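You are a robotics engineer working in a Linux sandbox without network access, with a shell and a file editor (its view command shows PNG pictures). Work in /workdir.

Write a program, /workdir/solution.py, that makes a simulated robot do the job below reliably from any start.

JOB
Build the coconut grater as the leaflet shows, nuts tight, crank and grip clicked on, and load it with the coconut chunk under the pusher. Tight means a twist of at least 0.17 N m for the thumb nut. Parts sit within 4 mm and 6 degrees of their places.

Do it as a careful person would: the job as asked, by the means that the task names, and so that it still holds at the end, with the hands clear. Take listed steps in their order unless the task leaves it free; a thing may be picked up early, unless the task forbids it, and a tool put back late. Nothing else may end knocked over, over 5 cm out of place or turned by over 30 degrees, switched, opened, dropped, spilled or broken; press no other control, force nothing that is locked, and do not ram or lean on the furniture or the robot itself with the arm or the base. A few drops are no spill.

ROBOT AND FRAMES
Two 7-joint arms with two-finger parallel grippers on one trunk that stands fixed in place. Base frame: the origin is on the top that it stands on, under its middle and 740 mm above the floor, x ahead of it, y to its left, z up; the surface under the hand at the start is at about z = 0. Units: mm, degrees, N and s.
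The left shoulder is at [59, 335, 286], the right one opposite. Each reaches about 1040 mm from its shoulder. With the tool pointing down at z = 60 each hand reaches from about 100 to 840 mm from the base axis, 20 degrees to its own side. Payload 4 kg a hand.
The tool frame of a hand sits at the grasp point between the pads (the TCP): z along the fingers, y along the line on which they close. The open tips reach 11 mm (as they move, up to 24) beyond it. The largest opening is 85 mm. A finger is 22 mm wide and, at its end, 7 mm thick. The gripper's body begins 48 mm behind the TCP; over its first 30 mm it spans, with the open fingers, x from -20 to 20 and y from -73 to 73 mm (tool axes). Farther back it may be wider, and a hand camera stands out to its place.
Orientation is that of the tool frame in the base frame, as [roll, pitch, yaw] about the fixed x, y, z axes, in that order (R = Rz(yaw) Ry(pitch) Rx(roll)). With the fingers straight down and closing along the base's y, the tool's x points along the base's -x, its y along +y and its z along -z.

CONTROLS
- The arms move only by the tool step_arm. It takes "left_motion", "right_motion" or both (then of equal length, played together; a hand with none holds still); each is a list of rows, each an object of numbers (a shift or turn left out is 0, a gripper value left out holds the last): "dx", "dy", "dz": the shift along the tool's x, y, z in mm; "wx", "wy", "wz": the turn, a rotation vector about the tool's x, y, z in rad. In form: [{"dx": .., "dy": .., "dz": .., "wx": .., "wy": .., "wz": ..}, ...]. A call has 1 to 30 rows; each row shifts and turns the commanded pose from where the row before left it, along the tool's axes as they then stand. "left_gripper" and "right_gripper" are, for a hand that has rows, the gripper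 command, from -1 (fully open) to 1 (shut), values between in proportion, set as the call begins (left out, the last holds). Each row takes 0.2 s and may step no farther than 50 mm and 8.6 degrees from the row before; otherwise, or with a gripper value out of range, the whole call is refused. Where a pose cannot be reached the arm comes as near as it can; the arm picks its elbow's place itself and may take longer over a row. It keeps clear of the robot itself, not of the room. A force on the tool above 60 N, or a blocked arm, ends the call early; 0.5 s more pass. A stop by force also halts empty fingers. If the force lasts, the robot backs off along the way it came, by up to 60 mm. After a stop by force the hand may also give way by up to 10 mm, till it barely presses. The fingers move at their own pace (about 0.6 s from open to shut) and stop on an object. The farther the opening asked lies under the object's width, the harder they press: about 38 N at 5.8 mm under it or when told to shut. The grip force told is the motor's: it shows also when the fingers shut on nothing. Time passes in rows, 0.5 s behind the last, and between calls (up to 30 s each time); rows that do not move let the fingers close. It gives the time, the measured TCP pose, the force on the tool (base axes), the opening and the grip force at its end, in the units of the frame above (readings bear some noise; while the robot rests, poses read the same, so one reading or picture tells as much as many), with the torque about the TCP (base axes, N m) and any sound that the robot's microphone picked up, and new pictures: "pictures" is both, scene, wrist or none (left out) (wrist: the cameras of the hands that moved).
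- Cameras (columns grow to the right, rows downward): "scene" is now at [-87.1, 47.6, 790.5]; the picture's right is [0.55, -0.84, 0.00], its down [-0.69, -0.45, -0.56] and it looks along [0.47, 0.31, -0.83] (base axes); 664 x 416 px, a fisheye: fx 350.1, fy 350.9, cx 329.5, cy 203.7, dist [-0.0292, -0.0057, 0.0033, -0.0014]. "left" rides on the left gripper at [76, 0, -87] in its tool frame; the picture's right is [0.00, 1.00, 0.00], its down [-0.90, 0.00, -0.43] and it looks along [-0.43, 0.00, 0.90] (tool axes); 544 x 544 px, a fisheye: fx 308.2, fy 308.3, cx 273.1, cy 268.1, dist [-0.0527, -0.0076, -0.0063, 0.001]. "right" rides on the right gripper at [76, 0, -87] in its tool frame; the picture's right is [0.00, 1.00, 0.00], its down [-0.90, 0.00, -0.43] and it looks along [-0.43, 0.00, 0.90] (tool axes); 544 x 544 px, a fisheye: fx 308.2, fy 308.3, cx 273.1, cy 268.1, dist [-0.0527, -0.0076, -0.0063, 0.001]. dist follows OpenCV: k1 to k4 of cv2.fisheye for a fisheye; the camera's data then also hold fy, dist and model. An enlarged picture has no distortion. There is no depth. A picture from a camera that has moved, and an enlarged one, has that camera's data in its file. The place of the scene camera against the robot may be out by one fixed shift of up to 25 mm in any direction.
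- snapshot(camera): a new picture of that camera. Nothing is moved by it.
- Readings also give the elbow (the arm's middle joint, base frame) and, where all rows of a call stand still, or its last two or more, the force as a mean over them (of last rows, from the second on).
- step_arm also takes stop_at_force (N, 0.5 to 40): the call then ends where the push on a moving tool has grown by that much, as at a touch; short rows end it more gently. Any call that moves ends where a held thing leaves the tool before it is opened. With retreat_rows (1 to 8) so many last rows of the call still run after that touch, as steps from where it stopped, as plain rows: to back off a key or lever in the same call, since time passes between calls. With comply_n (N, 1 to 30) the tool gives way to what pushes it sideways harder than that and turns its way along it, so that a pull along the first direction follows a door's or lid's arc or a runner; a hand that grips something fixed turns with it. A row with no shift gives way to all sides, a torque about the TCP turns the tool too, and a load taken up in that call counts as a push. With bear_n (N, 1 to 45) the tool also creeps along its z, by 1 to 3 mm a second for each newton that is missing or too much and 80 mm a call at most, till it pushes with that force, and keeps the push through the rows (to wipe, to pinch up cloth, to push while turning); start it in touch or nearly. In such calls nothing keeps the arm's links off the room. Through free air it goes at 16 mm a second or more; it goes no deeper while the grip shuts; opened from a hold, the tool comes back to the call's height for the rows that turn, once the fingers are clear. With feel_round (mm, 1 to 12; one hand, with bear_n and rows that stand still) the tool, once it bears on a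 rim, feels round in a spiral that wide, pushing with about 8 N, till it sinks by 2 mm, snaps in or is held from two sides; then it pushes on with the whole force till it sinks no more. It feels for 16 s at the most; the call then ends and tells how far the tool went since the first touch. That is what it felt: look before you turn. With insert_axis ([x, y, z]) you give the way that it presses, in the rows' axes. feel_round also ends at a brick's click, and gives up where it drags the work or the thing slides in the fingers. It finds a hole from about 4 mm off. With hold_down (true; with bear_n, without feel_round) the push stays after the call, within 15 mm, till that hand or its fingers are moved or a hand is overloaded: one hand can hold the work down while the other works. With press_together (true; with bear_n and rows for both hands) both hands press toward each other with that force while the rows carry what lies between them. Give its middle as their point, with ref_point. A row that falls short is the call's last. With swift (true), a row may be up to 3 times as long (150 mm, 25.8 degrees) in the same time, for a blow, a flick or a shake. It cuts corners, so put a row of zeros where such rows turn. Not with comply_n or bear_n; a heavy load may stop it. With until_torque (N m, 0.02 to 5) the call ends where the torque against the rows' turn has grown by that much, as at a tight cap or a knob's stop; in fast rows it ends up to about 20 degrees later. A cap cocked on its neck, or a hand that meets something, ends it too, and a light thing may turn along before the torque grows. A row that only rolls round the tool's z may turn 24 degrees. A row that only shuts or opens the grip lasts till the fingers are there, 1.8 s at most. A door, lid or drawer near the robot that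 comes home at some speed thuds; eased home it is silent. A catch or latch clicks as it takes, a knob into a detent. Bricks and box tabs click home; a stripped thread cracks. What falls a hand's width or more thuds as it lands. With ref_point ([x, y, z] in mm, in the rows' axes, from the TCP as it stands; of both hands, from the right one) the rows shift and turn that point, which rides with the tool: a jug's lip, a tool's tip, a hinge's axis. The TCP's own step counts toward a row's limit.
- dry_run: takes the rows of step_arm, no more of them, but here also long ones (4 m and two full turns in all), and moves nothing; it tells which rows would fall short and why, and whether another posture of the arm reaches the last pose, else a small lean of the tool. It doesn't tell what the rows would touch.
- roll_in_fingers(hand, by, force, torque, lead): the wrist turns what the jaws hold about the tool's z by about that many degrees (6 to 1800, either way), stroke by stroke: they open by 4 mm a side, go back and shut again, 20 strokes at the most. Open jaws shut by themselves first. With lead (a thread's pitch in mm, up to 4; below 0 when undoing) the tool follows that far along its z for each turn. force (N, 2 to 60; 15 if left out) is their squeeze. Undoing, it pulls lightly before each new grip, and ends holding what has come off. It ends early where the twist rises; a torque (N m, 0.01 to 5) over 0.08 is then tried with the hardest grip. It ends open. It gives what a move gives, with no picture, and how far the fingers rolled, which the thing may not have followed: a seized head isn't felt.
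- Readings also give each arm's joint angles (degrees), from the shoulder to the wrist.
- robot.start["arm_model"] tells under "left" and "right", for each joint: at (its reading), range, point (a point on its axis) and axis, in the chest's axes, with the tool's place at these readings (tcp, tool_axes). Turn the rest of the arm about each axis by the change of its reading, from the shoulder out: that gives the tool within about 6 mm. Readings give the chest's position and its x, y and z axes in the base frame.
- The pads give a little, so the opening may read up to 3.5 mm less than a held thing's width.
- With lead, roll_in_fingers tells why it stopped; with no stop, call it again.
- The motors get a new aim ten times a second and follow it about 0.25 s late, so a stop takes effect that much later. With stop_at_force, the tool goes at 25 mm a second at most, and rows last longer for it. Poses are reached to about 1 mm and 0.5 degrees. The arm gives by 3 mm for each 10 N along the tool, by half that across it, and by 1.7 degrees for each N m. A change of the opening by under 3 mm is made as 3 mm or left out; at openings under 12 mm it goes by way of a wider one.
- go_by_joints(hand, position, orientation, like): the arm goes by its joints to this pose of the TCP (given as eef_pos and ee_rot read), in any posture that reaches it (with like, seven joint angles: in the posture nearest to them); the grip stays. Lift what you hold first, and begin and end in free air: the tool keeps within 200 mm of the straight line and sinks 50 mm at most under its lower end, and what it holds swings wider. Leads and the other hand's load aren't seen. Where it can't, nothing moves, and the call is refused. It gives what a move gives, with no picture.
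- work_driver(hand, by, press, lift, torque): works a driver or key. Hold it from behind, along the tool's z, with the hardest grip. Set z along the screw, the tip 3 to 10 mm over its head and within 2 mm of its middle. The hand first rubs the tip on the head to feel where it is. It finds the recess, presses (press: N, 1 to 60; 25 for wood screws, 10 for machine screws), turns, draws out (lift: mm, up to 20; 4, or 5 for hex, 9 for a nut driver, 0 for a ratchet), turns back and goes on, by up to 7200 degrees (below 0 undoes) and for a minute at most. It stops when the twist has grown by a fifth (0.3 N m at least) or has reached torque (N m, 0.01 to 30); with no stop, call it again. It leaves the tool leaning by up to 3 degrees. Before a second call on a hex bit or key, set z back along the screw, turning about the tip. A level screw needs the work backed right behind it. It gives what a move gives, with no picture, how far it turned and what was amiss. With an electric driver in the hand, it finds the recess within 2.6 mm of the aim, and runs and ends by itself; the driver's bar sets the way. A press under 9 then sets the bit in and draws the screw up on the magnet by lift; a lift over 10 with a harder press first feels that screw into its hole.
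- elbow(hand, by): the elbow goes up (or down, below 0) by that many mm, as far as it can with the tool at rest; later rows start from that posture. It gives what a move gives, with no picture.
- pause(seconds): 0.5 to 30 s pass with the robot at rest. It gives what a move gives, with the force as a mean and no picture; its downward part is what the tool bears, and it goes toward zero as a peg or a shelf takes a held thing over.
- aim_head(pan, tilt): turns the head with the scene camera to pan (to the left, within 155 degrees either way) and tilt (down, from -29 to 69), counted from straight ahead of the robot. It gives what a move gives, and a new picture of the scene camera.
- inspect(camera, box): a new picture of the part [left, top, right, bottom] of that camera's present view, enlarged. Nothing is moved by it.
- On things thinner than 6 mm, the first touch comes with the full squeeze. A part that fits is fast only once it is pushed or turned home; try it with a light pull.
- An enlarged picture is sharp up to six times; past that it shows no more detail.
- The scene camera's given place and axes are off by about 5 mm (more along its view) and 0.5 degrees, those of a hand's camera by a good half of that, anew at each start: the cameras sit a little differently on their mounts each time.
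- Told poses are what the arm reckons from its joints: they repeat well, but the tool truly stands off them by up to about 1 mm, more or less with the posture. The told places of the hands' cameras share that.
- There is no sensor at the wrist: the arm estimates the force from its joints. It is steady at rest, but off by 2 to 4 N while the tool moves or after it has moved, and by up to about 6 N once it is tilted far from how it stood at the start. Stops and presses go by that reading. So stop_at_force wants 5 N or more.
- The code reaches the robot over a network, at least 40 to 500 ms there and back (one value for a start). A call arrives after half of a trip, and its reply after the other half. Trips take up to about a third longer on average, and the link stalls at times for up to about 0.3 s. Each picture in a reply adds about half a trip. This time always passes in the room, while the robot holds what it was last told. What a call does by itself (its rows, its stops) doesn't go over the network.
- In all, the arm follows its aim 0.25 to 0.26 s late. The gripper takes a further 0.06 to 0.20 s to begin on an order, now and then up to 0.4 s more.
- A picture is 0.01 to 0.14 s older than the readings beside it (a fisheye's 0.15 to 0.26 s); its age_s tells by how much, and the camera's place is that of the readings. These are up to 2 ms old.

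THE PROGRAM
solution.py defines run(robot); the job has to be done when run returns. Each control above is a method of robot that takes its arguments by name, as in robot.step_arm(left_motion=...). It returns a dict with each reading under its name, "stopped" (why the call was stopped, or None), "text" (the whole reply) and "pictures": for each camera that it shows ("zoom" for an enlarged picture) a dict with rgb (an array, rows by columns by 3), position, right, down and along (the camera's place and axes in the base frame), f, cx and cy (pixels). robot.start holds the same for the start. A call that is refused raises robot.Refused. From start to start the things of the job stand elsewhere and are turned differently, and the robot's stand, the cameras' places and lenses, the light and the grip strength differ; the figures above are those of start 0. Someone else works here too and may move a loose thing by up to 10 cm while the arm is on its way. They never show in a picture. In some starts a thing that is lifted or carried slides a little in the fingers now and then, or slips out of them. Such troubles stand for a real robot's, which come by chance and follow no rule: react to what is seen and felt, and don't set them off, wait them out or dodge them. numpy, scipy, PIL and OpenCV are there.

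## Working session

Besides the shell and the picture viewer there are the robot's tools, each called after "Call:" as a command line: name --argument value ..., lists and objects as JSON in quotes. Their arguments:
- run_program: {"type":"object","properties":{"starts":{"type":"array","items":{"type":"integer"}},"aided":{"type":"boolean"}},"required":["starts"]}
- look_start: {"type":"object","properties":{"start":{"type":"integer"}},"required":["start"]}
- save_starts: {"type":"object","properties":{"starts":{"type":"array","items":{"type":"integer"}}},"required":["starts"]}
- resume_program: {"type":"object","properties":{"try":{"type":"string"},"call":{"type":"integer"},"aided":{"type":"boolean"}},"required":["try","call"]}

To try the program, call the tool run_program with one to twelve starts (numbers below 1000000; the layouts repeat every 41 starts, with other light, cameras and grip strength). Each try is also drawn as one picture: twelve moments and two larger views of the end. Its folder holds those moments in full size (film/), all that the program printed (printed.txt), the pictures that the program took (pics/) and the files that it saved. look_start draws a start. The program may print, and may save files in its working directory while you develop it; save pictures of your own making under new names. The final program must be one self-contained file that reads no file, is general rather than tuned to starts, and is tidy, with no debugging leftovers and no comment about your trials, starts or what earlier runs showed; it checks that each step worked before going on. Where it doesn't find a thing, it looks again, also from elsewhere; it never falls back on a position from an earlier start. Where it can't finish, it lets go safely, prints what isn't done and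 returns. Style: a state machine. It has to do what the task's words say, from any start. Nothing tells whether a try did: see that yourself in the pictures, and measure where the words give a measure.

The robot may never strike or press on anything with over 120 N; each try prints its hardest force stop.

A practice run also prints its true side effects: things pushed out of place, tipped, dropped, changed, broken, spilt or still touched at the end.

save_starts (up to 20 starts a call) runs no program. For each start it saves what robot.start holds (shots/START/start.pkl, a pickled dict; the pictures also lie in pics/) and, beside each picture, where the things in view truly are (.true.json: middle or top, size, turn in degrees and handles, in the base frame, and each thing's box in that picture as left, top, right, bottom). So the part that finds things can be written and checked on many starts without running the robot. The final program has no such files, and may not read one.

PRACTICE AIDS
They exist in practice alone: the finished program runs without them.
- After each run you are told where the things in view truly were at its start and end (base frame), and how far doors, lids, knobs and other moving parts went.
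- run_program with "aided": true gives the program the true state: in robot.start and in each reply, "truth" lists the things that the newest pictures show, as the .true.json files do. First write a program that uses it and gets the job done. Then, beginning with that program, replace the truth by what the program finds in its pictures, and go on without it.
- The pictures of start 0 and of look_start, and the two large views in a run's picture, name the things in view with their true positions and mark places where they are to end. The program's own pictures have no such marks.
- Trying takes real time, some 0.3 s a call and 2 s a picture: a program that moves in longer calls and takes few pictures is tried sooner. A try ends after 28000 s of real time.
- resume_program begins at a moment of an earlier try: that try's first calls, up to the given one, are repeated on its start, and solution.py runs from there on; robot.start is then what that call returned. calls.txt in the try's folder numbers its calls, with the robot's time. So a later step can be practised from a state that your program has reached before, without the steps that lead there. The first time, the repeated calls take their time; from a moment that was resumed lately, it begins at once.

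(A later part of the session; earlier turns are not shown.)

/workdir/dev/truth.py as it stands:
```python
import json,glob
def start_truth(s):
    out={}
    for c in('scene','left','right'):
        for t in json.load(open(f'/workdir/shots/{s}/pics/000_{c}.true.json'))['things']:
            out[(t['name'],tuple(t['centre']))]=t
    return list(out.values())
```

```bash
cd /workdir && cat src/h_scene.py; ls runs | tail -14; cat dev/t51.py; cat dev/build.py
```

```text
# ----------------------------------------------------------------------------
# What is known about the table: the furniture, the parts and their places.
# ----------------------------------------------------------------------------

RESTING_SPAN = 406.0
TABLE_DEPTH = 635.0
STAND = Solids().add(np.eye(4), [
    rod(52, 0, 25), rod(30, 0, 400), rod(30, 400, 800), box((-20, -30, 0), (70, 30, 110)),
    *(rod(61, 0, 340, 60, y) for y in (330, -330))])


@dataclass(eq=False)
class Part:
    """A part, with its seat on its host and the way (in the host's frame) and length of its travel there.

    play: how far it may sit off its seat, along and about its own axes, and slack: how far at the most.
    turns: the turns about its seat in which it may be brought, if not just those in which it looks the same.
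    peg: if it goes onto a peg of its host, the radius of a ball that holds this peg.
    halt: how far over its seat a part that drops in is first held.
    trace: where it was when it last went missing.
    """
    kind: Kind
    host: 'Part' = None
    seat: np.ndarray = None
    travel: float = 0.0
    way: np.ndarray = field(default_factory=lambda: -Z)
    fastening: str = 'rests'
    turns: list = None
    swings: bool = False
    peg: float = 0.0
    halt: float = 0.0
    play: tuple = (1.2, 1.2, 1.0, 1.2, 1.2, 2.0)
    slack: float = 3.5

    pose: np.ndarray = None
    held: np.ndarray = None
    trace: np.ndarray = None
    lost: bool = True
    propped: bool = False
    mapped: bool = False
    unreached: bool = False
    doubtful: bool = False
    checked: bool = False
    fitted: bool = False
    moves: int = 0
    misses: int = 0
    tries: int = 0
    failures: list = field(default_factory=list)
    rivals: list = field(default_factory=list)

    @property
    def known(self):
        return not self.lost and (self.host is None or not self.fitted or self.host.known)

    @property
    def target(self):
        return self.host.pose @ self.seat

    @property
    def ideal(self):
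        return self.pose if self.host is None else self.host.ideal @ self.seat

    @property
    def inward(self):
        return self.host.pose[:3, :3] @ self.way

    @property
    def peg_middle(self):
        """In the host's frame."""
        return self.seat[:3, 3] - self.way * self.travel / 2

    @property
    def swung(self):
        """By how many degrees the part stands turned about its seat."""
        return heading((inverse(self.ideal) @ self.pose)[:3, 0])

    @property
    def astray(self):
        """How far the top of a square part is off its place, along x and y, and by how many degrees it is turned."""
        local = inverse(self.target) @ self.pose
        return np.append(apply(local, self.kind.shape.high * Z)[:2], (heading(local[:3, 0]) + 45) % 90 - 45)

    @property
    def upset(self):
        """Whether the part lies otherwise than usual."""
        turns = np.array(self.kind.symmetries)
        return all(((rest @ turns)[:, 2, :3] @ self.pose[2, :3]).max() < 0.9 for rest in self.kind.rests[:self.kind.usual])

    @property
    def lineage(self):
        """The parts that carry this one, from the base up, and itself."""
        return [self] if self.host is None else self.host.lineage + [self]

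    @property
    def middle(self):
        return apply(self.pose, self.kind.shape.middle)

    def corners(self, T=None):
        return apply(self.pose if T is None else T, self.kind.shape.corners)

    def swing_range(self):
        """The poses to which the part may have swung since it was last seen."""
        if not self.swings:
            return [self.pose]
        angles = np.sign(self.swung or 1) * np.arange(max(abs(self.swung), 24), -36, -12)
        return [self.target @ turn(Z, angle) for angle in angles]

    def extent(self):
        return np.concatenate([self.corners(T) for T in self.swing_range()])


def leaflet():
    """The parts in the order of the leaflet's steps."""
    kinds = make_kinds()
    base = Part(kinds['base'], fitted=True, play=(2, 2, 0.5, 0, 0, 1))
    bowl = Part(kinds['bowl'], base, shift(-33, 0, 16), 5)
    post = Part(kinds['post'], base, shift(40, 0, 16), 30, play=(0.6, 0.6, 0.4, 0.6, 0.6, 1.2))
    pin = Part(kinds['pin'], base, shift(40, -23.5, 32) @ turn(X, 90), 49, Y, 'slides', play=(0.8, 0.8, 1.5, 1, 1, 6))
    cradle = Part(kinds['cradle'], post, shift(0, 0, 85), 16, peg=22, play=(1.2, 1.2, 0.6, 1.5, 1.5, 3.5))
    drum = Part(kinds['drum'], cradle, shift(-34, 0, 49.3) @ turn(Y, 90), 25, play=(0.6, 0.6, 1.5, 0.8, 0.8, 0))
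    hood = Part(kinds['hood'], cradle, shift(0, 0, 49.5), 25, play=(0.8, 0.8, 0.6, 0.7, 0.7, 1))
    nuts = [Part(kinds['nut'], cradle, shift(0, y, 57.5), 12.5, fastening='screws', turns=about_z(2), peg=10)
            for y in (-56, 56)]
    crank = Part(kinds['crank'], drum, shift(0, 0, 78.5), 14, fastening='clicks', swings=True, peg=22,
                 turns=[turn(Z, angle) for angle in range(-120, 121, 30)], play=(0.7, 0.7, 1, 1, 1, 1.5))
    grip = Part(kinds['grip'], crank, shift(69, 0, 9.2), 22.5, fastening='clicks', peg=22)
    chunk = Part(kinds['chunk'], hood, shift(0, 0, 24.5), 54, fastening='drops', play=(3.5, 3.5, 1.2, 5, 5, 6), slack=10)
    pusher = Part(kinds['pusher'], hood, shift(0, 0, 48.2), 30, fastening='drops', halt=8,
                  play=(1.2, 1.2, 1.5, 2, 2, 3), slack=5)
    return [base, bowl, post, pin, cradle, drum, hood, *nuts, crank, grip, chunk, pusher]


class Scene:
    def __init__(self):
        self.parts = leaflet()
        self.furniture = Solids()
        self.clutter = Solids().add(np.eye(4), [box((0, -900, 0), (700, 900, 170))])
        self.area = self.heights = None
        self.lookouts, self.decoys = [], []

    @property
    def base(self):
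        return self.parts[0]

    @property
    def bowl(self):
        return self.parts[1]

    @property
    def hood(self):
        return self.pusher.host

    @property
    def grip(self):
        return self.parts[-3]

    @property
    def chunk(self):
        return self.parts[-2]

    @property
    def pusher(self):
        return self.parts[-1]

    @property
    def due(self):
        return next((part for part in self.parts if not part.fitted), None)

    def furnish(self, ys, fronts):
        """Sets up the walls beside the table, the leaflets that lean at its back, the stand, and a bar to winding round it.

        From the shoulders up, the walls leave at least the room that the resting arms take.
        """
        left, right = ys[-1] + 8, ys[0] + 5
        self.furniture = Solids().add(np.eye(4), [
            box((-900, left, -100), (1100, 900, 240)), box((-900, max(left, RESTING_SPAN), 240), (1100, 900, 1600)),
            box((-900, -900, -100), (1100, right, 240)), box((-900, -900, 240), (1100, min(right, -RESTING_SPAN), 1600)),
            box((fronts.max() + 190, -900, -100), (1200, 900, 1600)), box((-900, -30, 0), (0, 30, 900))]) + STAND
        for span in np.array_split(np.arange(len(ys)), min(len(ys), 6)):
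            self.furniture.add(shift(fronts[span].min() + 3) @ turn(Y, 26.6),
                               [box((0, ys[span[0]] - 15, -20), (120, ys[span[-1]] + 15, 300))])
        x, y = GRID[..., 0], GRID[..., 1]
        rear = np.median(fronts) - TABLE_DEPTH
        self.area = (y > right + 20) & (y < left - 16) & (x < np.interp(y, ys, fronts) - 8) & (x > rear + 18)
        depths = 30 + (np.median(fronts) - 30) * np.array([0.25, 0.75])
        self.lookouts = [np.array([x, y, 20]) for k, y in enumerate(np.linspace(left - 155, right + 150, 4))
                         for x in np.roll(depths, k)]

    def sort_clutter(self, focus=None):
        """Takes the parts that lie where they were surveyed off the map of heights; the rest of it is clutter.

        The clutter round a focus is boxed in tightly.
        """
        cells = GRID[::3, ::3]
        probes = cells.reshape(-1, 1, 3) + np.array([8, 30, 55])[:, None] * Z
        near = self.solids(lambda part: part.known and part.trace is None).clearance(probes, np.zeros(3)) < 22
        self.heights[near.reshape(self.heights.shape)] = 0
        labels = cv2.connectedComponents((self.heights > 0).astype(np.uint8))[1]
        tight = np.isin(labels, [] if focus is None else labels[np.linalg.norm(cells - focus, axis=2) < 130])
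        self.clutter = Solids().add(np.eye(4), boxes_round(self.heights * ~tight) + tiles_round(self.heights * tight))
        for decoy in self.decoys:
            self.clutter.add(decoy.pose, decoy.kind.solids)

    def solids(self, chosen):
        solids = Solids()
        for part in self.parts:
            if part.pose is not None and part.held is None and chosen(part):
                solids.add(part.pose, part.kind.solids)
        return solids

    def around(self, but=None):
        """All that stands round the grater."""
        return self.furniture + self.clutter + self.solids(lambda p: not p.fitted and p is not but)

    def built(self, but=None):
        return self.solids(lambda p: p.fitted and but not in p.lineage)

    def workspace(self):
        """The room that the grater will take, with that for sliding in the pin, the crank and its grip."""
        return Solids().add(self.base.pose, [box((-95, -60, 0), (95, 60, 60)), box((-5, -150, 0), (85, 70, 280)),
                                             box((85, -45, 0), (230, 45, 280))])

    def group(self, part):
        """The part and all that is fitted on it."""
        return [p for p in self.parts if p is part or (p.fitted and part in p.lineage)]

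    def appearance(self, part):
        """The part's kind, in the shape that it has with all that is fitted on it."""
        group = self.group(part)
        if len(group) == 1:
            return part.kind
        pieces = [piece.placed(inverse(part.pose) @ p.pose) for p in group for piece in p.kind.shape.pieces]
        return replace(part.kind, shape=Shape(pieces))

    def move(self, part, T):
        if part.pose is not None:
            for p in self.group(part)[1:]:
                p.pose = T @ inverse(part.pose) @ p.pose
        part.pose = T

    def ahead(self, part):
        """A copy of the scene as it will be when that part is due."""
        scene = copy.copy(self)
        scene.parts = [copy.copy(p) for p in self.parts]
        for k, p in enumerate(scene.parts[1:], 1):
            p.host = scene.parts[self.parts.index(p.host)]
            if k < self.parts.index(part) and not p.fitted:
                p.pose, p.fitted, p.held = p.target, True, None
        return scene

    def screened(self, view, *shown, about=None):
        """The view, knowing that parts near the ones shown, or about a point, may hide them."""
        about = shown[0].middle if about is None else about
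        near = [p for p in self.parts if p.known and p not in shown and np.linalg.norm(p.middle - about) < 260]
        twin = copy.copy(view)
        twin.screens = np.concatenate([view.screens] + [apply(p.pose, p.kind.shape.triangles) for p in near])
        return twin


075_start525
075_start528
076_start537
076_start540
076_start543
076_start544
076_start547
076_start548
076_start550
076_start553
076_start555
076_start557
076_start558
076_start560
# recovery matrix: t51.py LAYOUT SEED SAMPLES part indices...
exec(open('/workdir/dev/load.py').read()); exec(open('/workdir/dev/fake.py').read()); exec(open('/workdir/dev/layouts.py').read())
def nm(p): return p.kind.label.split()[-1]
s,seed,N=map(int,sys.argv[1:4]); rng=np.random.default_rng(seed)
link=Link(FakeRobot(pickle.load(open(f'shots/{s}/start.pkl','rb')))); arms=[Arm(link,'left'),Arm(link,'right')]
sc0,_,_=layout(s)
for p in sc0.parts: p.lost=False
for a in arms: link.readings[a.side+'_joint angles']=np.degrees(a.rest)
def solve(sc,part):
    out=[]
    def errands():
        yield sc.due
        yield from blockers(sc,sc.due,arms)
    for n in range(6):
        for p in errands():
            plans=Planner(sc,p,arms).fetch_plans()
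            if plans: break
        else: return out+['!!(%.0f)'%Planner(sc,part,arms).fetch_price()]
        f=plans[0]; p.held=inverse(f.grasp.tool); link.readings[f.arm.side+'_joint angles']=np.degrees(f.last)
        c=Planner(sc,p,arms).carry_plans(f.arm,f.grasp); p.held=None; link.readings[f.arm.side+'_joint angles']=np.degrees(f.arm.rest)
        if not c: return out+['??']
        if c[0].spot is None: return out+['%s%.0f'%(f.arm.side[0],f.price)]
        p.pose=c[0].spot; p.moves+=1
        if max(r[2,:3]@p.pose[2,:3] for r in p.kind.rests)<0.999 and c[0].price>40: return out+['tumble %s fall %.0f'%((-p.pose[2,:3]).round(2),p.corners()[:,2].min())]
        out.append('[%s%s%.0f>%d]'%('' if p is part else nm(p)+' ',f.arm.side[0],f.price,np.argmax([r[2,:3]@p.pose[2,:3] for r in p.kind.rests])))
    return out+['!!long']
for i in map(int,sys.argv[4:]):
    for k,rest in list(enumerate(sc0.parts[i].kind.rests))[int(os.environ.get("R0",0)):]:
        res=[]; t=time.time()
        for n in range(N):
            sc=sc0.ahead(sc0.parts[i]); part=sc.parts[i]; part.failures=[]
            while True:
                c=part.middle[:2]+rng.normal(0,50,2) if rng.random()<0.6 else sc.base.middle[:2]+rng.normal(0,100,2)
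                if seed==0: c=np.array([rng.uniform(200,420),rng.uniform(-100,300)])
                T=shift(*c,0)@turn(Z,rng.uniform(0,360))@rest
                sp=cover(part.kind.solids,T)
                if c[0]>20 and (sc.around(part)+sc.built()).clearance(sp[None,:,:3],sp[:,3])[0]>(0 if seed else 20): break
            part.pose=T; r=solve(sc,part); res.append(''.join(r)+(' @%.0f,%.0f'%tuple(c) if r[-1][0] in '!?' else ''))
        print('%-7s%d'%(nm(part),k),' | '.join(res),'%.0fs'%(time.time()-t),flush=True)
"""build.py [dev|exp.py] [run:start:call[:STATE]]  -> solution.py ; no args = final program"""
import sys,glob,pickle,base64,zlib
src=''.join(open(f).read() for f in sorted(glob.glob('/workdir/src/*.py')))
args=sys.argv[1:]
if args:
    src+=open('/workdir/dev/hook.py').read()
    for a in args:
        if a.endswith('.py'): src+='\n'+open('/workdir/dev/'+a).read()
        elif ':' in a:
            r,s,c,*st=a.split(':'); d=glob.glob(f'/workdir/runs/{int(r):03d}_start{s}')[0]
            f=sorted(glob.glob(f'{d}/state_{int(c):04d}_{st[0] if st else "*"}.pkl'))[0]; print(f)
            blob=dict(first=pickle.load(open(d+'/first.pkl','rb')),state=open(f,'rb').read())
            src+='\nBLOB=%r\n'%base64.b64encode(zlib.compress(pickle.dumps(blob))).decode()
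compile(src,'solution.py','exec')
open('/workdir/solution.py','w').write(src); print(len(src.split('\n')),'lines')
```

```bash
cd /workdir && ls runs/076_start543 | head; cat runs/076_start543/printed.txt; cat runs/076_start555/printed.txt; wc -l runs/076_start543/calls.txt runs/076_start555/calls.txt; tail -5 runs/076_start543/calls.txt | cut -c1-300; cat dev/load.py dev/fake.py dev/layouts.py dev/hook.py; nproc
```

```text
calls.txt
film
film.png
pics
printed.txt
solution.py
carry: the left arm was stopped on its way (stopped (left hand): the held thing left the tool; the commanded pose is now the measured one)
lift: the left arm did not get through (stopped in row 5 (left hand): the held thing left the tool; the commanded pose is now the measured one)
Not done: thumb nut, crank, crank grip, coconut chunk, pusher
set_down: the right arm did not get through (stopped in row 6 (right hand): the held thing left the tool; the commanded pose is now the measured one)
lift: the left arm did not get through (stopped in row 7 (left hand): the held thing left the tool; the commanded pose is now the measured one)
set_down: the right arm did not get through (stopped in row 8 (right hand): the held thing left the tool; the commanded pose is now the measured one)
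Not done: drum cradle, grater drum, feed hood, thumb nut, thumb nut, crank, crank grip, coconut chunk, pusher
  653 runs/076_start543/calls.txt
  577 runs/076_start555/calls.txt
 1230 total
649 1268.4 s step_arm
650 1268.5 s inspect
651 1271.0 s go_by_joints
652 1273.2 s go_by_joints
653 1276.6 s go_by_joints
import glob,pickle,json,time,sys,os
for f in sorted(glob.glob('/workdir/src/*.py')): exec(compile(open(f).read(),f,'exec'))
from PIL import Image
np.set_printoptions(precision=2,suppress=True,linewidth=200)
def overlay(view,items,up=1,col=(0,0,255)):
    im=cv2.resize(view.rgb,None,fx=up,fy=up,interpolation=cv2.INTER_CUBIC)
    for shape,T in items:
        p,_,s=shape.outline(apply(inverse(T),view.eye),900); w=apply(T,p); w=w[unhidden(w,view.eye,view.screens)]
        for u in (view.project(w)+0.5)*up-0.5:
            if 0<=u[0]<im.shape[1]-1 and 0<=u[1]<im.shape[0]-1: im[int(round(u[1])),int(round(u[0]))]=col
    return im
def sheet(ims,fn,cols=4,size=544):
    ims=[cv2.resize(i,(size,size),interpolation=cv2.INTER_AREA) if i.shape[:2]!=(size,size) else i for i in ims]
    while len(ims)%cols: ims.append(ims[0]*0)
    Image.fromarray(np.vstack([np.hstack(ims[i:i+cols]) for i in range(0,len(ims),cols)])).save(fn)
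def loadview(fn):
    v=View.__new__(View); vars(v).update(pickle.load(open(fn,'rb'))); v.cache={}; return v
def show(T):
    return '%s rpy%s'%(T[:3,3].round(1),Rotation.from_matrix(T[:3,:3]).as_euler('xyz',degrees=True).round(1))
def rpy(p,a): return pose(p,Rotation.from_euler('xyz',a,degrees=True).as_matrix())
# offline helpers: a scene from start 0's fitted poses, arms without a robot
class FakeRobot:
    class Refused(Exception): pass
    def __init__(s,start): s.start=start
def start0_poses(sc):
    P=sc.parts; k=lambda i:P[i].kind
    up=lambda x,y,a=0:shift(x,y,0)@turn(Z,a)
    poses=[up(435,200.1,-91.1),up(436.9,444.1),up(529.1,353,112.4),up(160.3,171)@k(3).rests[0]@turn(Y,180),up(294.7,297.4,20.1),up(387.5,-48.5),up(261.2,448,122.9),
      up(367.3,56.3),up(304,-87),up(257,7.3,54.3)@k(9).rests[0],up(208.9,-0.2,-66)@k(10).rests[0],up(530.7,202.7,-72),up(465.2,1,170.9)]
    for p,T in zip(P,poses): p.pose=T
def dev_room(sc,nx,ny):
    ys=np.arange(ny-318,ny+712,3); sc.furnish(ys,np.full(len(ys),nx+207.))
    sc.clutter=Solids().add(shift(nx,ny),[box((-42,-172,0),(82,-48,162)),rod(14,0,22),rod(17,0,53,70,0),box((-172,-87,0),(-68,17,23)),rod(17,0,55,-110,-180),box((-45,-255,0),(55,-215,40))])
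# offline: scenes from the saved truth
exec(open('/workdir/dev/truth.py').read())
NAMES={'green grater base':[0],'white catch bowl':[1],'square post':[2],'lock pin':[3],'drum cradle':[4],'grater drum':[5],'feed hood':[6],'thumb nut':[7,8],'grater crank':[9],'crank grip':[10],'coconut chunk':[11],'wooden pusher':[12]}
def true_pose(kind,i,t):
    T=turn(Z,t['yaw']-(90 if i==10 else 0))@kind.rests[0]
    c=apply(T,kind.shape.middle); return shift(t['centre'][0]-c[0],t['centre'][1]-c[1],0)@T
def layout(s,things=None):
    sc=Scene(); things=things or start_truth(s); free={k:list(v) for k,v in NAMES.items()}; sc.clutter=Solids(); other=[]
    for t in things:
        if t['name'] in free:
            if free[t['name']]:
                i=free[t['name']].pop(0); sc.parts[i].pose=true_pose(sc.parts[i].kind,i,t)
        elif 'leaflet' not in t['name'] and 'card' not in t['name']: other.append(t)
    off={'brass top nut':(0,0),'rusty cone':(70,0),'scrap tin':(-120,-35)}
    t=next(t for t in other if t['name'] in off); nx,ny=np.array(t['centre'][:2])-off[t['name']]
    dev_room(sc,nx,ny); return sc,other,(nx,ny)

# ================= dev hook =================
import pickle, base64, traceback, time as _time, zlib, io
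from PIL import Image
np.set_printoptions(precision=1,suppress=True,linewidth=200)
def wrap(d): return (d+180)%360-180
DEV=dict(calls=0,pics=0,link=None,verbose=False,truth={},quiet=False)
LOG=open('log.txt','w',buffering=1)
def P(*a): print('[%d %.0fs]'%(DEV['calls'],DEV['link'].readings['time']),*a,file=LOG)
_print=print
def print(*a,**k):
    if k: return _print(*a,**k)
    _print('[%d]'%DEV['calls'],*a); P('!!',*a)
    import sys; e=sys.exc_info()[1]
    if e is not None and not isinstance(e,Mishap): _print(traceback.format_exc()[-700:]); DEV['bugs']=DEV.get('bugs',0)+1
def show(T):
    return '%s rpy%s'%(T[:3,3].round(1),Rotation.from_matrix(T[:3,:3]).as_euler('xyz',degrees=True).round(1))
def delta(A,B):
    return 'd%s r%s'%((B[:3,3]-A[:3,3]).round(1),np.degrees(Rotation.from_matrix(B[:3,:3]@A[:3,:3].T).as_rotvec()).round(1))
_call=Link.call
def call(self,control,**a):
    t0=self.readings['time']; q0={h:np.array(self.readings[h+'_joint angles']) for h in('left','right')}
    try: r=_call(self,control,**a)
    except Exception as e:
        P('REFUSED',control,str(e)[:60],a.get('hand',''),q0.get(a.get('hand'),''),np.round(a.get('like',0)),np.round(a.get('position',0))); raise
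    DEV['calls']+=1
    extra=[l[:90] for l in r['text'].split('\n') if not l.startswith(('time','left_','right_','chest','head','left joints','right joints','truth'))]
    if control=='go_by_joints':
        h=a['hand']; q=np.array(r[h+'_joint angles'])
        if DEV['verbose'] or r['stopped'] or abs(q-a['like']).max()>4 or 'heard' in r['text']: P('  go',h,'dq %.0f'%abs(q-q0[h]).max(),'off %.1f'%abs(q-a['like']).max(),q.round(),r[h+'_eef_pos'],extra)
    elif control=='step_arm':
        for h in('left','right'):
          if h+'_motion' in a:
            if DEV['state']=='INSERT':
                arm=DEV['job'].arm; e=(arm.tool-arm.aim)[:3,3]; w=DEV['job'].part.inward; P('  lag',(e-w*(e@w)).round(1),'%.1f'%(e@w),'%.1f deg'%gap(arm.tool,arm.aim)[1])
            if extra or r['stopped'] or DEV['verbose'] or 'stop_at_force' in a or DEV['state'] in('CLICK','TURN_CRANK') or (DEV['state']=='GRASP' and r[h+'_grip_force']>3):
                P('  step',h,len(a[h+'_motion']),{k[-7:]:round(v,2) if isinstance(v,float) else v for k,v in a.items() if 'motion' not in k},r[h+'_eef_pos'],'F',r[h+'_wrist_force'],'w',r[h+'_grip_width'],r[h+'_grip_force'],extra or '')
    elif control not in('inspect','snapshot','aim_head'):
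        h=a.get('hand','left')
        P('  ',control,'pos',r[h+'_eef_pos'],r[h+'_ee_rot'],'w',r[h+'_grip_width'],extra)
    return r
Link.call=call
def overlay(view,items):
    im=view.rgb.copy()
    for shape,T,col in items:
        p,_,s=shape.outline(apply(inverse(T),view.eye),700); w=apply(T,p); w=w[unhidden(w,view.eye,view.screens)]
        for u in view.project(w):
            if 0<=u[0]<im.shape[1]-1 and 0<=u[1]<im.shape[0]-1: im[int(round(u[1])),int(round(u[0]))]=col
    return im
_locate=locate
def near_truth(name,mid):
    ts=[t for t in DEV['link'].readings.get('truth',[]) if t['name'].endswith(name) and 'top' not in t['name'] and 'mill' not in t['name']]
    if not ts: return ''
    t=min(ts,key=lambda t:np.linalg.norm(t['centre']-mid)); return 'err%s y%s t%s'%((mid-t['centre']).round(1),t.get('yaw'),t.get('tilt'))
def locate(views,shape,guess,spread,frame=None,**k):
    T,s=_locate(views,shape,guess,spread,frame,**k); DEV.setdefault('scores',[]).append((T,s))
    job=DEV.get('job'); name=next((p.kind.label for p in job.scene.parts if p.kind.shape.pieces is shape.pieces),'group').split()[-1]
    if not DEV['quiet']:
        DEV['pics']+=1
        P('  locate',name+('PEG' if shape.focus else ''),'%.2f'%s,delta(guess,T),near_truth(name,apply(T,(shape.low+shape.high)/2)),'#%d'%DEV['pics'])
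        Image.fromarray(overlay(views[0],[(shape,T,(0,0,255))])).save('L%03d_%s.jpg'%(DEV['pics'],name),quality=85)
    return T,s
_recognise=recognise
def recognise(view,blob,wanted):
    DEV['quiet']=True; s=_recognise(view,blob,wanted); DEV['quiet']=False; DEV['pics']+=1
    name=s.kind.label.split()[-1] if s else 'none'
    P('  blob',blob.mean(0)[:2].round(),len(blob),name,'%.2f'%s.merit if s else '',near_truth(name,s.middle) if s else '','#%d'%DEV['pics'])
    Image.fromarray(overlay(view,[(s.kind.shape,s.pose,(0,0,255))] if s else [])).save('R%03d_%s.jpg'%(DEV['pics'],name),quality=80)
    return s
_prop_up=prop_up
def prop_up(view,sighting,supports):
    DEV['quiet']=True; s=_prop_up(view,sighting,supports); DEV['quiet']=False
    if s is not sighting:
        DEV['pics']+=1; name=s.kind.label.split()[-1]
        P('  propped',name,'%.2f>%.2f'%(sighting.merit,s.merit),'tilt %.0f'%angle_between(s.pose[:3,2],Z),near_truth(name,s.middle),'#%d'%DEV['pics'])
        Image.fromarray(overlay(view,[(s.kind.shape,s.pose,(0,0,255))])).save('R%03d_p%s.jpg'%(DEV['pics'],name),quality=80)
    return s
_swing=Job.sight_swing
def sight_swing(self,view,crank):
    DEV['quiet']=True; DEV['scores']=[]; r=_swing(self,view,crank); DEV['quiet']=False; DEV['pics']+=1
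    P('  swing',r,'%.1f'%crank.swung,' '.join('%.0f:%.0f'%(heading((inverse(crank.ideal)@T)[:3,0]),100*s) for T,s in DEV['scores']),near_truth('crank',crank.middle),'#%d'%DEV['pics'])
    Image.fromarray(overlay(view,[(crank.kind.shape,crank.pose,(0,0,255))])).save('L%03d_swing.jpg'%DEV['pics'],quality=85)
    return r
Job.sight_swing=sight_swing
_preference=preference
def preference(*a):
    v=_preference(*a); P('  preference %.0f'%v); return v
_merit_of=merit_of
def merit_of(*a):
    v=_merit_of(*a)
    if not DEV['quiet']: P('  merit %.2f'%v)
    return v
def fixed(job):
    d={('cls',k):v for k,v in globals().items() if isinstance(v,type)}
    d['link',]=job.link
    for a in job.arms: d['chain',a.side]=a.chain; d['lens',a.side]=a.lens
    for p in job.scene.parts:
        d['kind',p.kind.label]=p.kind
        for i,g in enumerate(p.kind.grasps): d['grasp',p.kind.label,i]=g
    d['shut',]=SHUT
    for i,g in enumerate(CHUTE_GRASPS): d['chute',i]=g
    for i,g in enumerate(CRANK_PIN_GRASPS): d['crankpin',i]=g
    return d
def save_state(job,state):
    ids={id(v):k for k,v in fixed(job).items()}
    class Pk(pickle.Pickler):
        def persistent_id(s,o): return repr(ids[id(o)]) if id(o) in ids else None
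    b=io.BytesIO(); Pk(b,2).dump(dict(state=state.name,calls=DEV['calls'],job=vars(job),heard=job.link.heard,readings={k:v for k,v in job.link.readings.items() if k not in('pictures','text')}))
    open('state_%04d_%s.pkl'%(DEV['calls'],state.name),'wb').write(zlib.compress(b.getvalue()))
def load_state(job,data):
    objs={repr(k):v for k,v in fixed(job).items()}
    class Up(pickle.Unpickler):
        def persistent_load(s,k): return objs[k]
    d=Up(io.BytesIO(zlib.decompress(data))).load(); vars(job).update(d['job']); DEV['calls']=d['calls']; DEV['readings']=d.get('readings'); job.link.heard=d['heard']
    for p,q in zip(job.scene.parts,leaflet()):
        for k in('seat','travel','play','turns','peg','slack'): setattr(p,k,getattr(q,k))
    for pl in [job.plan,job.helper]+job.plans:
        if pl: vars(pl).setdefault('path',None)
    for p in job.scene.parts:
        if p.lost and p.pose is not None and p.trace is None: p.trace=p.middle
    for a in job.arms: vars(a).setdefault('shunned',[]); vars(a).setdefault('balked',None)
    return State[d['state']]
def wrap_states(cls):
    for st in State:
        n=st.name.lower()
        if hasattr(cls,n):
            def make(f,st):
                def g(self):
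                    DEV['state']=st.name
                    if st.name in('CHOOSE','GRASP','CARRY','ALIGN','INSERT','SCREW','CLICK','VERIFY','RECOVER','STEADY','SEARCH','FINISH','TURN_CRANK','RELEASE','GO_TO_CRANK','MAP','STUDY'): save_state(self,st)
                    pl=self.plan
                    P(st.name,self.part.kind.label if self.part and st.name not in('CHOOSE','STUDY','SEARCH') else '',
                      '%s %.1f %s'%(pl.arm.side,pl.price,pl.arm.tool[:3,2].round(2).tolist()) if st.name in('GRASP','ALIGN','SET_DOWN') else '')
                    if DEV.get('stop') and DEV['stop'](self,st): return State.DONE
                    if DEV.get('bugs',0)>1 or self.mishaps>DEV.get('mishaps',9) or _time.process_time()>DEV.get('cpu',900) or self.link.readings['time']>DEV.get('simtime',2600):
                        print('DEV LIMIT'); return State.DONE
                    if st.name=='SEARCH':
                        DEV['searches']=DEV.get('searches',0)+1
                        if DEV['searches']>14: print('DEV LIMIT searches'); return State.DONE
                    return f(self)
                return g
            setattr(cls,n,make(getattr(cls,n),st))
class Resumed:
    def __init__(s,robot,first):
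        s.__dict__['r']=robot; s.__dict__['start']={**first,**robot.start,'pictures':first['pictures']}
    def __getattr__(s,n): return getattr(s.r,n)
def run(robot):
    cls=globals().get('DevJob',Job); wrap_states(cls)
    blob=globals().get('BLOB') and pickle.loads(zlib.decompress(base64.b64decode(BLOB)))
    if blob: robot=Resumed(robot,blob['first'])
    else:
        first=dict(robot.start); first['pictures']={k:{**v,'rgb':np.zeros_like(v['rgb'])} for k,v in first['pictures'].items()}; first.pop('truth',None)
        pickle.dump(first,open('first.pkl','wb'))
    job=cls(robot); DEV['job']=job; DEV['link']=job.link
    if blob: pickle.dump(blob['first'],open('first.pkl','wb'))
    t=_time.process_time()
    try:
        if blob:
            st=load_state(job,blob['state'])
            if hasattr(job,'resumed'): st=job.resumed(st) or st
            job.run(st)
        else: job.run()
    except Exception: print(traceback.format_exc()[-900:])
    _print('drops',sum('TESTDROP' in l for l in open('log.txt')))
    P('end; cpu %.0f s'%(_time.process_time()-t)); save_state(job,State.DONE)
    if 'truth' in job.link.readings: audit(job)
def audit(job):
    ts=job.link.call('snapshot',camera='scene').get('truth',[]); sc=job.scene
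    b=[t for t in ts if t['name'].endswith('base')]
    if not b: return P('audit: no base')
    B=shift(*b[0]['centre'][:2],0)@turn(Z,b[0]['yaw']); sc.base.pose=B; out=[]
    for p in sc.parts[1:]:
        name=p.kind.label.split()[-1]; c=[t for t in ts if t['name'].endswith(name) and 'top' not in t['name'] and 'mill' not in t['name']]
        if not c or not p.fitted: out.append(name+' ?'); continue
        want=apply(p.ideal,p.kind.shape.middle); t=min(c,key=lambda t:np.linalg.norm(t['centre']-want))
        out.append('%s%s y%.0f t%s'%(name,((t['centre']-want)@B[:3,:3]).round().astype(int).tolist(),wrap(t['yaw']-b[0]['yaw']),t['tilt']))
    P('audit',' '.join(out).replace(', ',','))
2
```

```bash
cd /workdir && cat src/g_plan.py | sed -n 1,140p; ls runs/067_start297 | head -80; ls runs/068_start309 | head -60
```

```text
# ----------------------------------------------------------------------------
# Postures for a path of the tool, and the way from posture to posture.
# ----------------------------------------------------------------------------

@dataclass
class Postures:
    """Postures from which an arm can follow paths: which path, the joints at its ends, the price."""
    path: np.ndarray
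    first: np.ndarray
    last: np.ndarray
    price: np.ndarray


def sweep(paths, stride=14.0):
    """Paths (count, keys, 4, 4) with poses added between their keys, which differ little in turn."""
    legs = []
    for k in range(paths.shape[1] - 1):
        A, B = paths[:, k, None], paths[:, k + 1, None]
        count = math.ceil(np.linalg.norm((B - A)[..., :3, 3], axis=-1).max() / stride) + 1
        legs.append(A + np.linspace(0, 1, count)[:, None, None] * (B - A))
    return np.concatenate(legs, 1)


def placed(spheres, tools):
    return spheres[:, :3] @ np.swapaxes(tools[..., :3, :3], -1, -2) + tools[..., None, :3, 3]


def room_for(paths, spheres, solids):
    """The least clearance of spheres that ride along each path."""
    centres = placed(spheres, sweep(paths))
    return solids.clearance(centres.reshape(-1, len(spheres), 3), spheres[:, 3], 25).reshape(len(paths), -1).min(1)


def above_table(paths, spheres):
    return (placed(spheres, paths)[..., 2] - spheres[:, 3]).min((1, 2))


def arm_clearance(chain, tools, links, solids):
    """How far the links are from the room and the table, and the hand from the upper arm."""
    hand = placed(np.array([(0, 0, -20, 0), (0, 0, -120, 0), (70, 0, -130, 0)]), tools)
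    own = np.linalg.norm(hand[:, :, None] - links[:, None, :3], axis=3).min((1, 2)) - 125
    return np.minimum.reduce([solids.clearance(links, chain.radii), (links[..., 2] - chain.radii).min(1), own])


def postures(arm, paths, prices, solids, most):
    """Finds and prices the postures for the cheapest paths."""
    chain, prices = arm.chain, np.where(arm.shuns(paths).any(1), np.inf, prices)
    chosen = np.argsort(prices)[:most]
    chosen = chosen[np.isfinite(prices[chosen])]
    if not len(chosen):
        return Postures(chosen, np.zeros((0, 7)), np.zeros((0, 7)), np.zeros(0))
    index, joints = chain.seeds(paths[chosen, 0])
    path, first, price = chosen[index], None, np.zeros(len(index))
    for k in range(paths.shape[1] if len(path) else 0):
        joints, arrived, links = chain.track(joints, paths[path, k])
        here = chain.strain(joints) + crowding(arm_clearance(chain, paths[path, k], links, solids) - 8, 45)
        price = np.maximum(price, np.where(arrived & (chain.margin(joints) > 6), here, np.inf))
        first = joints if first is None else first
    good = np.isfinite(price)
    return Postures(path[good], (joints if first is None else first)[good], joints[good], price[good] + prices[path[good]])


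def effort(a, b):
    """A price for the joint travel from each of the postures a to each of b."""
    return (np.abs(a[:, None] - b) * (1.0, 1.0, 0.8, 0.8, 0.4, 0.5, 0.25)).sum(2) * 0.3


def room_in(arm, joints, solids):
    """The room that the arm, its hand and its load have in each of the postures, and the tool's poses there."""
    chain, spheres = arm.chain, arm.spheres()
    tools, points, _ = chain.forward(joints)
    centres = placed(spheres, tools)
    return np.minimum.reduce([solids.clearance(centres, spheres[:, 3]), (centres[..., 2] - spheres[:, 3]).min(1),
                              arm_clearance(chain, tools, chain.link_spheres(points), solids)]), tools


def fall_risk(arm, tools):
    """A price for how far the load would fall from these poses of the tool, and how near the table's rear edge."""
    if not len(arm.load):
        return np.zeros(len(tools))
    centres = placed(arm.load, tools)
    height, depth = (centres[..., 2] - arm.load[:, 3]).min(1), centres[..., 0].min(1)
    return (height / 200) ** 2 + (np.maximum(200 - depth, 0) / 100) ** 2


def least_prices(starts, ends):
    return 1 + 0.3 * np.abs(ends - starts).max(-1)


def leg_prices(arm, starts, ends, solids):
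    """Prices moves of the joints from starts to ends; one that the robot would not make directly is barred."""
    lengths = np.abs(ends - starts).max(1)
    count = int(np.clip(lengths.max() * 10, 8, 30))
    shares = np.linspace(0, 1, count)[:, None]
    clearance, tools = room_in(arm, (starts[:, None] + shares * (ends - starts)[:, None]).reshape(-1, 7), solids)
    clearance = clearance.reshape(len(starts), count)
    at_ends = clearance[:, :1] + shares.T * (clearance[:, -1:] - clearance[:, :1])
    needed = np.minimum(at_ends - 5, 20)
    way = tools[:, :3, 3].reshape(len(starts), count, 3)
    stray = np.linalg.norm(way - (way[:, :1] + shares * (way[:, -1:] - way[:, :1])), axis=2).max(1)
    sink = np.minimum(way[:, 0, 2], way[:, -1, 2]) - way[..., 2].min(1)
    price = least_prices(starts, ends) + 6 * (np.maximum(1 - clearance / 50, 0) ** 2).mean(1) \
        + (lengths + 0.3) * fall_risk(arm, tools).reshape(-1, count).mean(1)
    return np.where((clearance > needed).all(1) & (stray < 170) & (sink < 35), price, np.inf)


def steps_off(tool, length):
    """Poses a short straight way off the tool's: up, back along the fingers, and all round."""
    ways = [Z, -tool[:3, 2]] + [unit(level(angle) + rise * Z) for angle in range(0, 360, 45) for rise in (0, 1)]
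    return np.array([moved(tool, length * way) for way in ways])


def forecourts(arm, posture, solids):
    """The few postures close to this one that are easiest to get to and have the most room."""
    ends = steps_off(arm.tool_at(posture), 80)
    starts = np.tile(posture, (len(ends), 1))
    found, arrived, _ = arm.chain.track(starts, ends, 8)
    prices = leg_prices(arm, starts, found, solids) + crowding(room_in(arm, found, solids)[0], 60) - 0.003 * ends[:, 2, 3]
    return found[np.argsort(np.where(arrived, prices, np.inf))[:3]]


def usable(arm, joints, solids):
    """The postures that leave room, or at least as much of it as the arm has at its rest."""
    needed = np.clip(room_in(arm, arm.rest[None], solids)[0] - 3, 0, 15)
    return joints[(arm.chain.margin(joints) > 8) & (room_in(arm, joints, solids)[0] > needed)]


def waypoints(arm, start, goal, solids):
    """Postures between two others: close to them, in the plane of either, or with the hand raised, lowered or drawn inward."""
    chain = arm.chain
    shares = np.linspace(0, 1, 5)[:, None]
    joints = start + shares * (goal - start)
    tools = chain.forward(joints)[0]
    line = tools[0, :3, 3] + shares * (tools[-1, :3, 3] - tools[0, :3, 3])
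    middle = np.tile([360, 0.45 * chain.points[0, 1], 430], (5, 1))
    raised = np.column_stack([line[:, :2], np.maximum(line[:, 2] + 90, 350)])
    places = [raised, (raised + middle) / 2, middle]
    if len(arm.load):
        places += [line, line + 50 * Z] + [line * (1, 1, 0) + 190 * Z + 110 * level(way) for way in range(0, 360, 90)]
    targets = np.tile(tools, (len(places), 1, 1))
L001_group.jpg
L002_group.jpg
L031_post.jpg
L032_post.jpg
L033_base.jpg
L034_cradle.jpg
L035_cradle.jpg
L036_hood.jpg
L037_hood.jpg
L038_bowl.jpg
L039_bowl.jpg
L043_bowl.jpg
L044_bowl.jpg
L045_bowl.jpg
L046_bowl.jpg
L047_base.jpg
L048_base.jpg
L049_base.jpg
L050_bowl.jpg
L051_post.jpg
L052_post.jpg
L053_post.jpg
L054_post.jpg
L055_base.jpg
L056_base.jpg
L057_base.jpg
L058_post.jpg
L059_pin.jpg
L060_pin.jpg
L061_pin.jpg
L062_pin.jpg
L063_pin.jpg
L064_pin.jpg
L065_base.jpg
L066_base.jpg
L067_base.jpg
L068_pin.jpg
L069_cradle.jpg
L070_cradle.jpg
L071_cradle.jpg
L072_cradle.jpg
L073_base.jpg
L074_post.jpg
L075_post.jpg
L076_post.jpg
L077_group.jpg
L078_cradle.jpg
L079_drum.jpg
L080_drum.jpg
L081_drum.jpg
L082_drum.jpg
L083_base.jpg
L084_group.jpg
L085_cradle.jpg
L086_cradle.jpg
L087_group.jpg
L088_group.jpg
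L089_drum.jpg
L090_hood.jpg
L091_hood.jpg
L092_hood.jpg
L093_hood.jpg
L094_hood.jpg
L095_hood.jpg
L096_hood.jpg
L097_hood.jpg
L098_hood.jpg
L099_base.jpg
L100_group.jpg
L101_group.jpg
L102_cradle.jpg
L103_group.jpg
L104_group.jpg
L105_hood.jpg
L106_nut.jpg
L107_nut.jpg
L108_nut.jpg
L109_nut.jpg
L110_base.jpg
L111_group.jpg
L001_group.jpg
L002_group.jpg
L040_base.jpg
L041_cradle.jpg
L042_cradle.jpg
L043_hood.jpg
L044_hood.jpg
L045_post.jpg
L046_post.jpg
L047_bowl.jpg
L048_bowl.jpg
L049_bowl.jpg
L050_bowl.jpg
L051_base.jpg
L052_base.jpg
L053_base.jpg
L054_bowl.jpg
L055_post.jpg
L056_post.jpg
L057_post.jpg
L058_post.jpg
L059_base.jpg
L060_base.jpg
L061_base.jpg
L062_post.jpg
L063_nut.jpg
L064_nut.jpg
L065_nut.jpg
L066_nut.jpg
L067_nut.jpg
L068_pin.jpg
L069_pin.jpg
L070_pin.jpg
L071_pin.jpg
L072_pin.jpg
L073_pin.jpg
L074_pin.jpg
L075_pin.jpg
L076_pin.jpg
L077_pin.jpg
L078_pin.jpg
L079_pin.jpg
L080_pin.jpg
L081_base.jpg
L082_base.jpg
L083_base.jpg
L084_pin.jpg
L085_cradle.jpg
L086_cradle.jpg
L089_cradle.jpg
L090_cradle.jpg
L091_cradle.jpg
L092_cradle.jpg
L093_cradle.jpg
L094_cradle.jpg
L095_cradle.jpg
L096_cradle.jpg
L097_cradle.jpg
L098_cradle.jpg
L099_cradle.jpg
```

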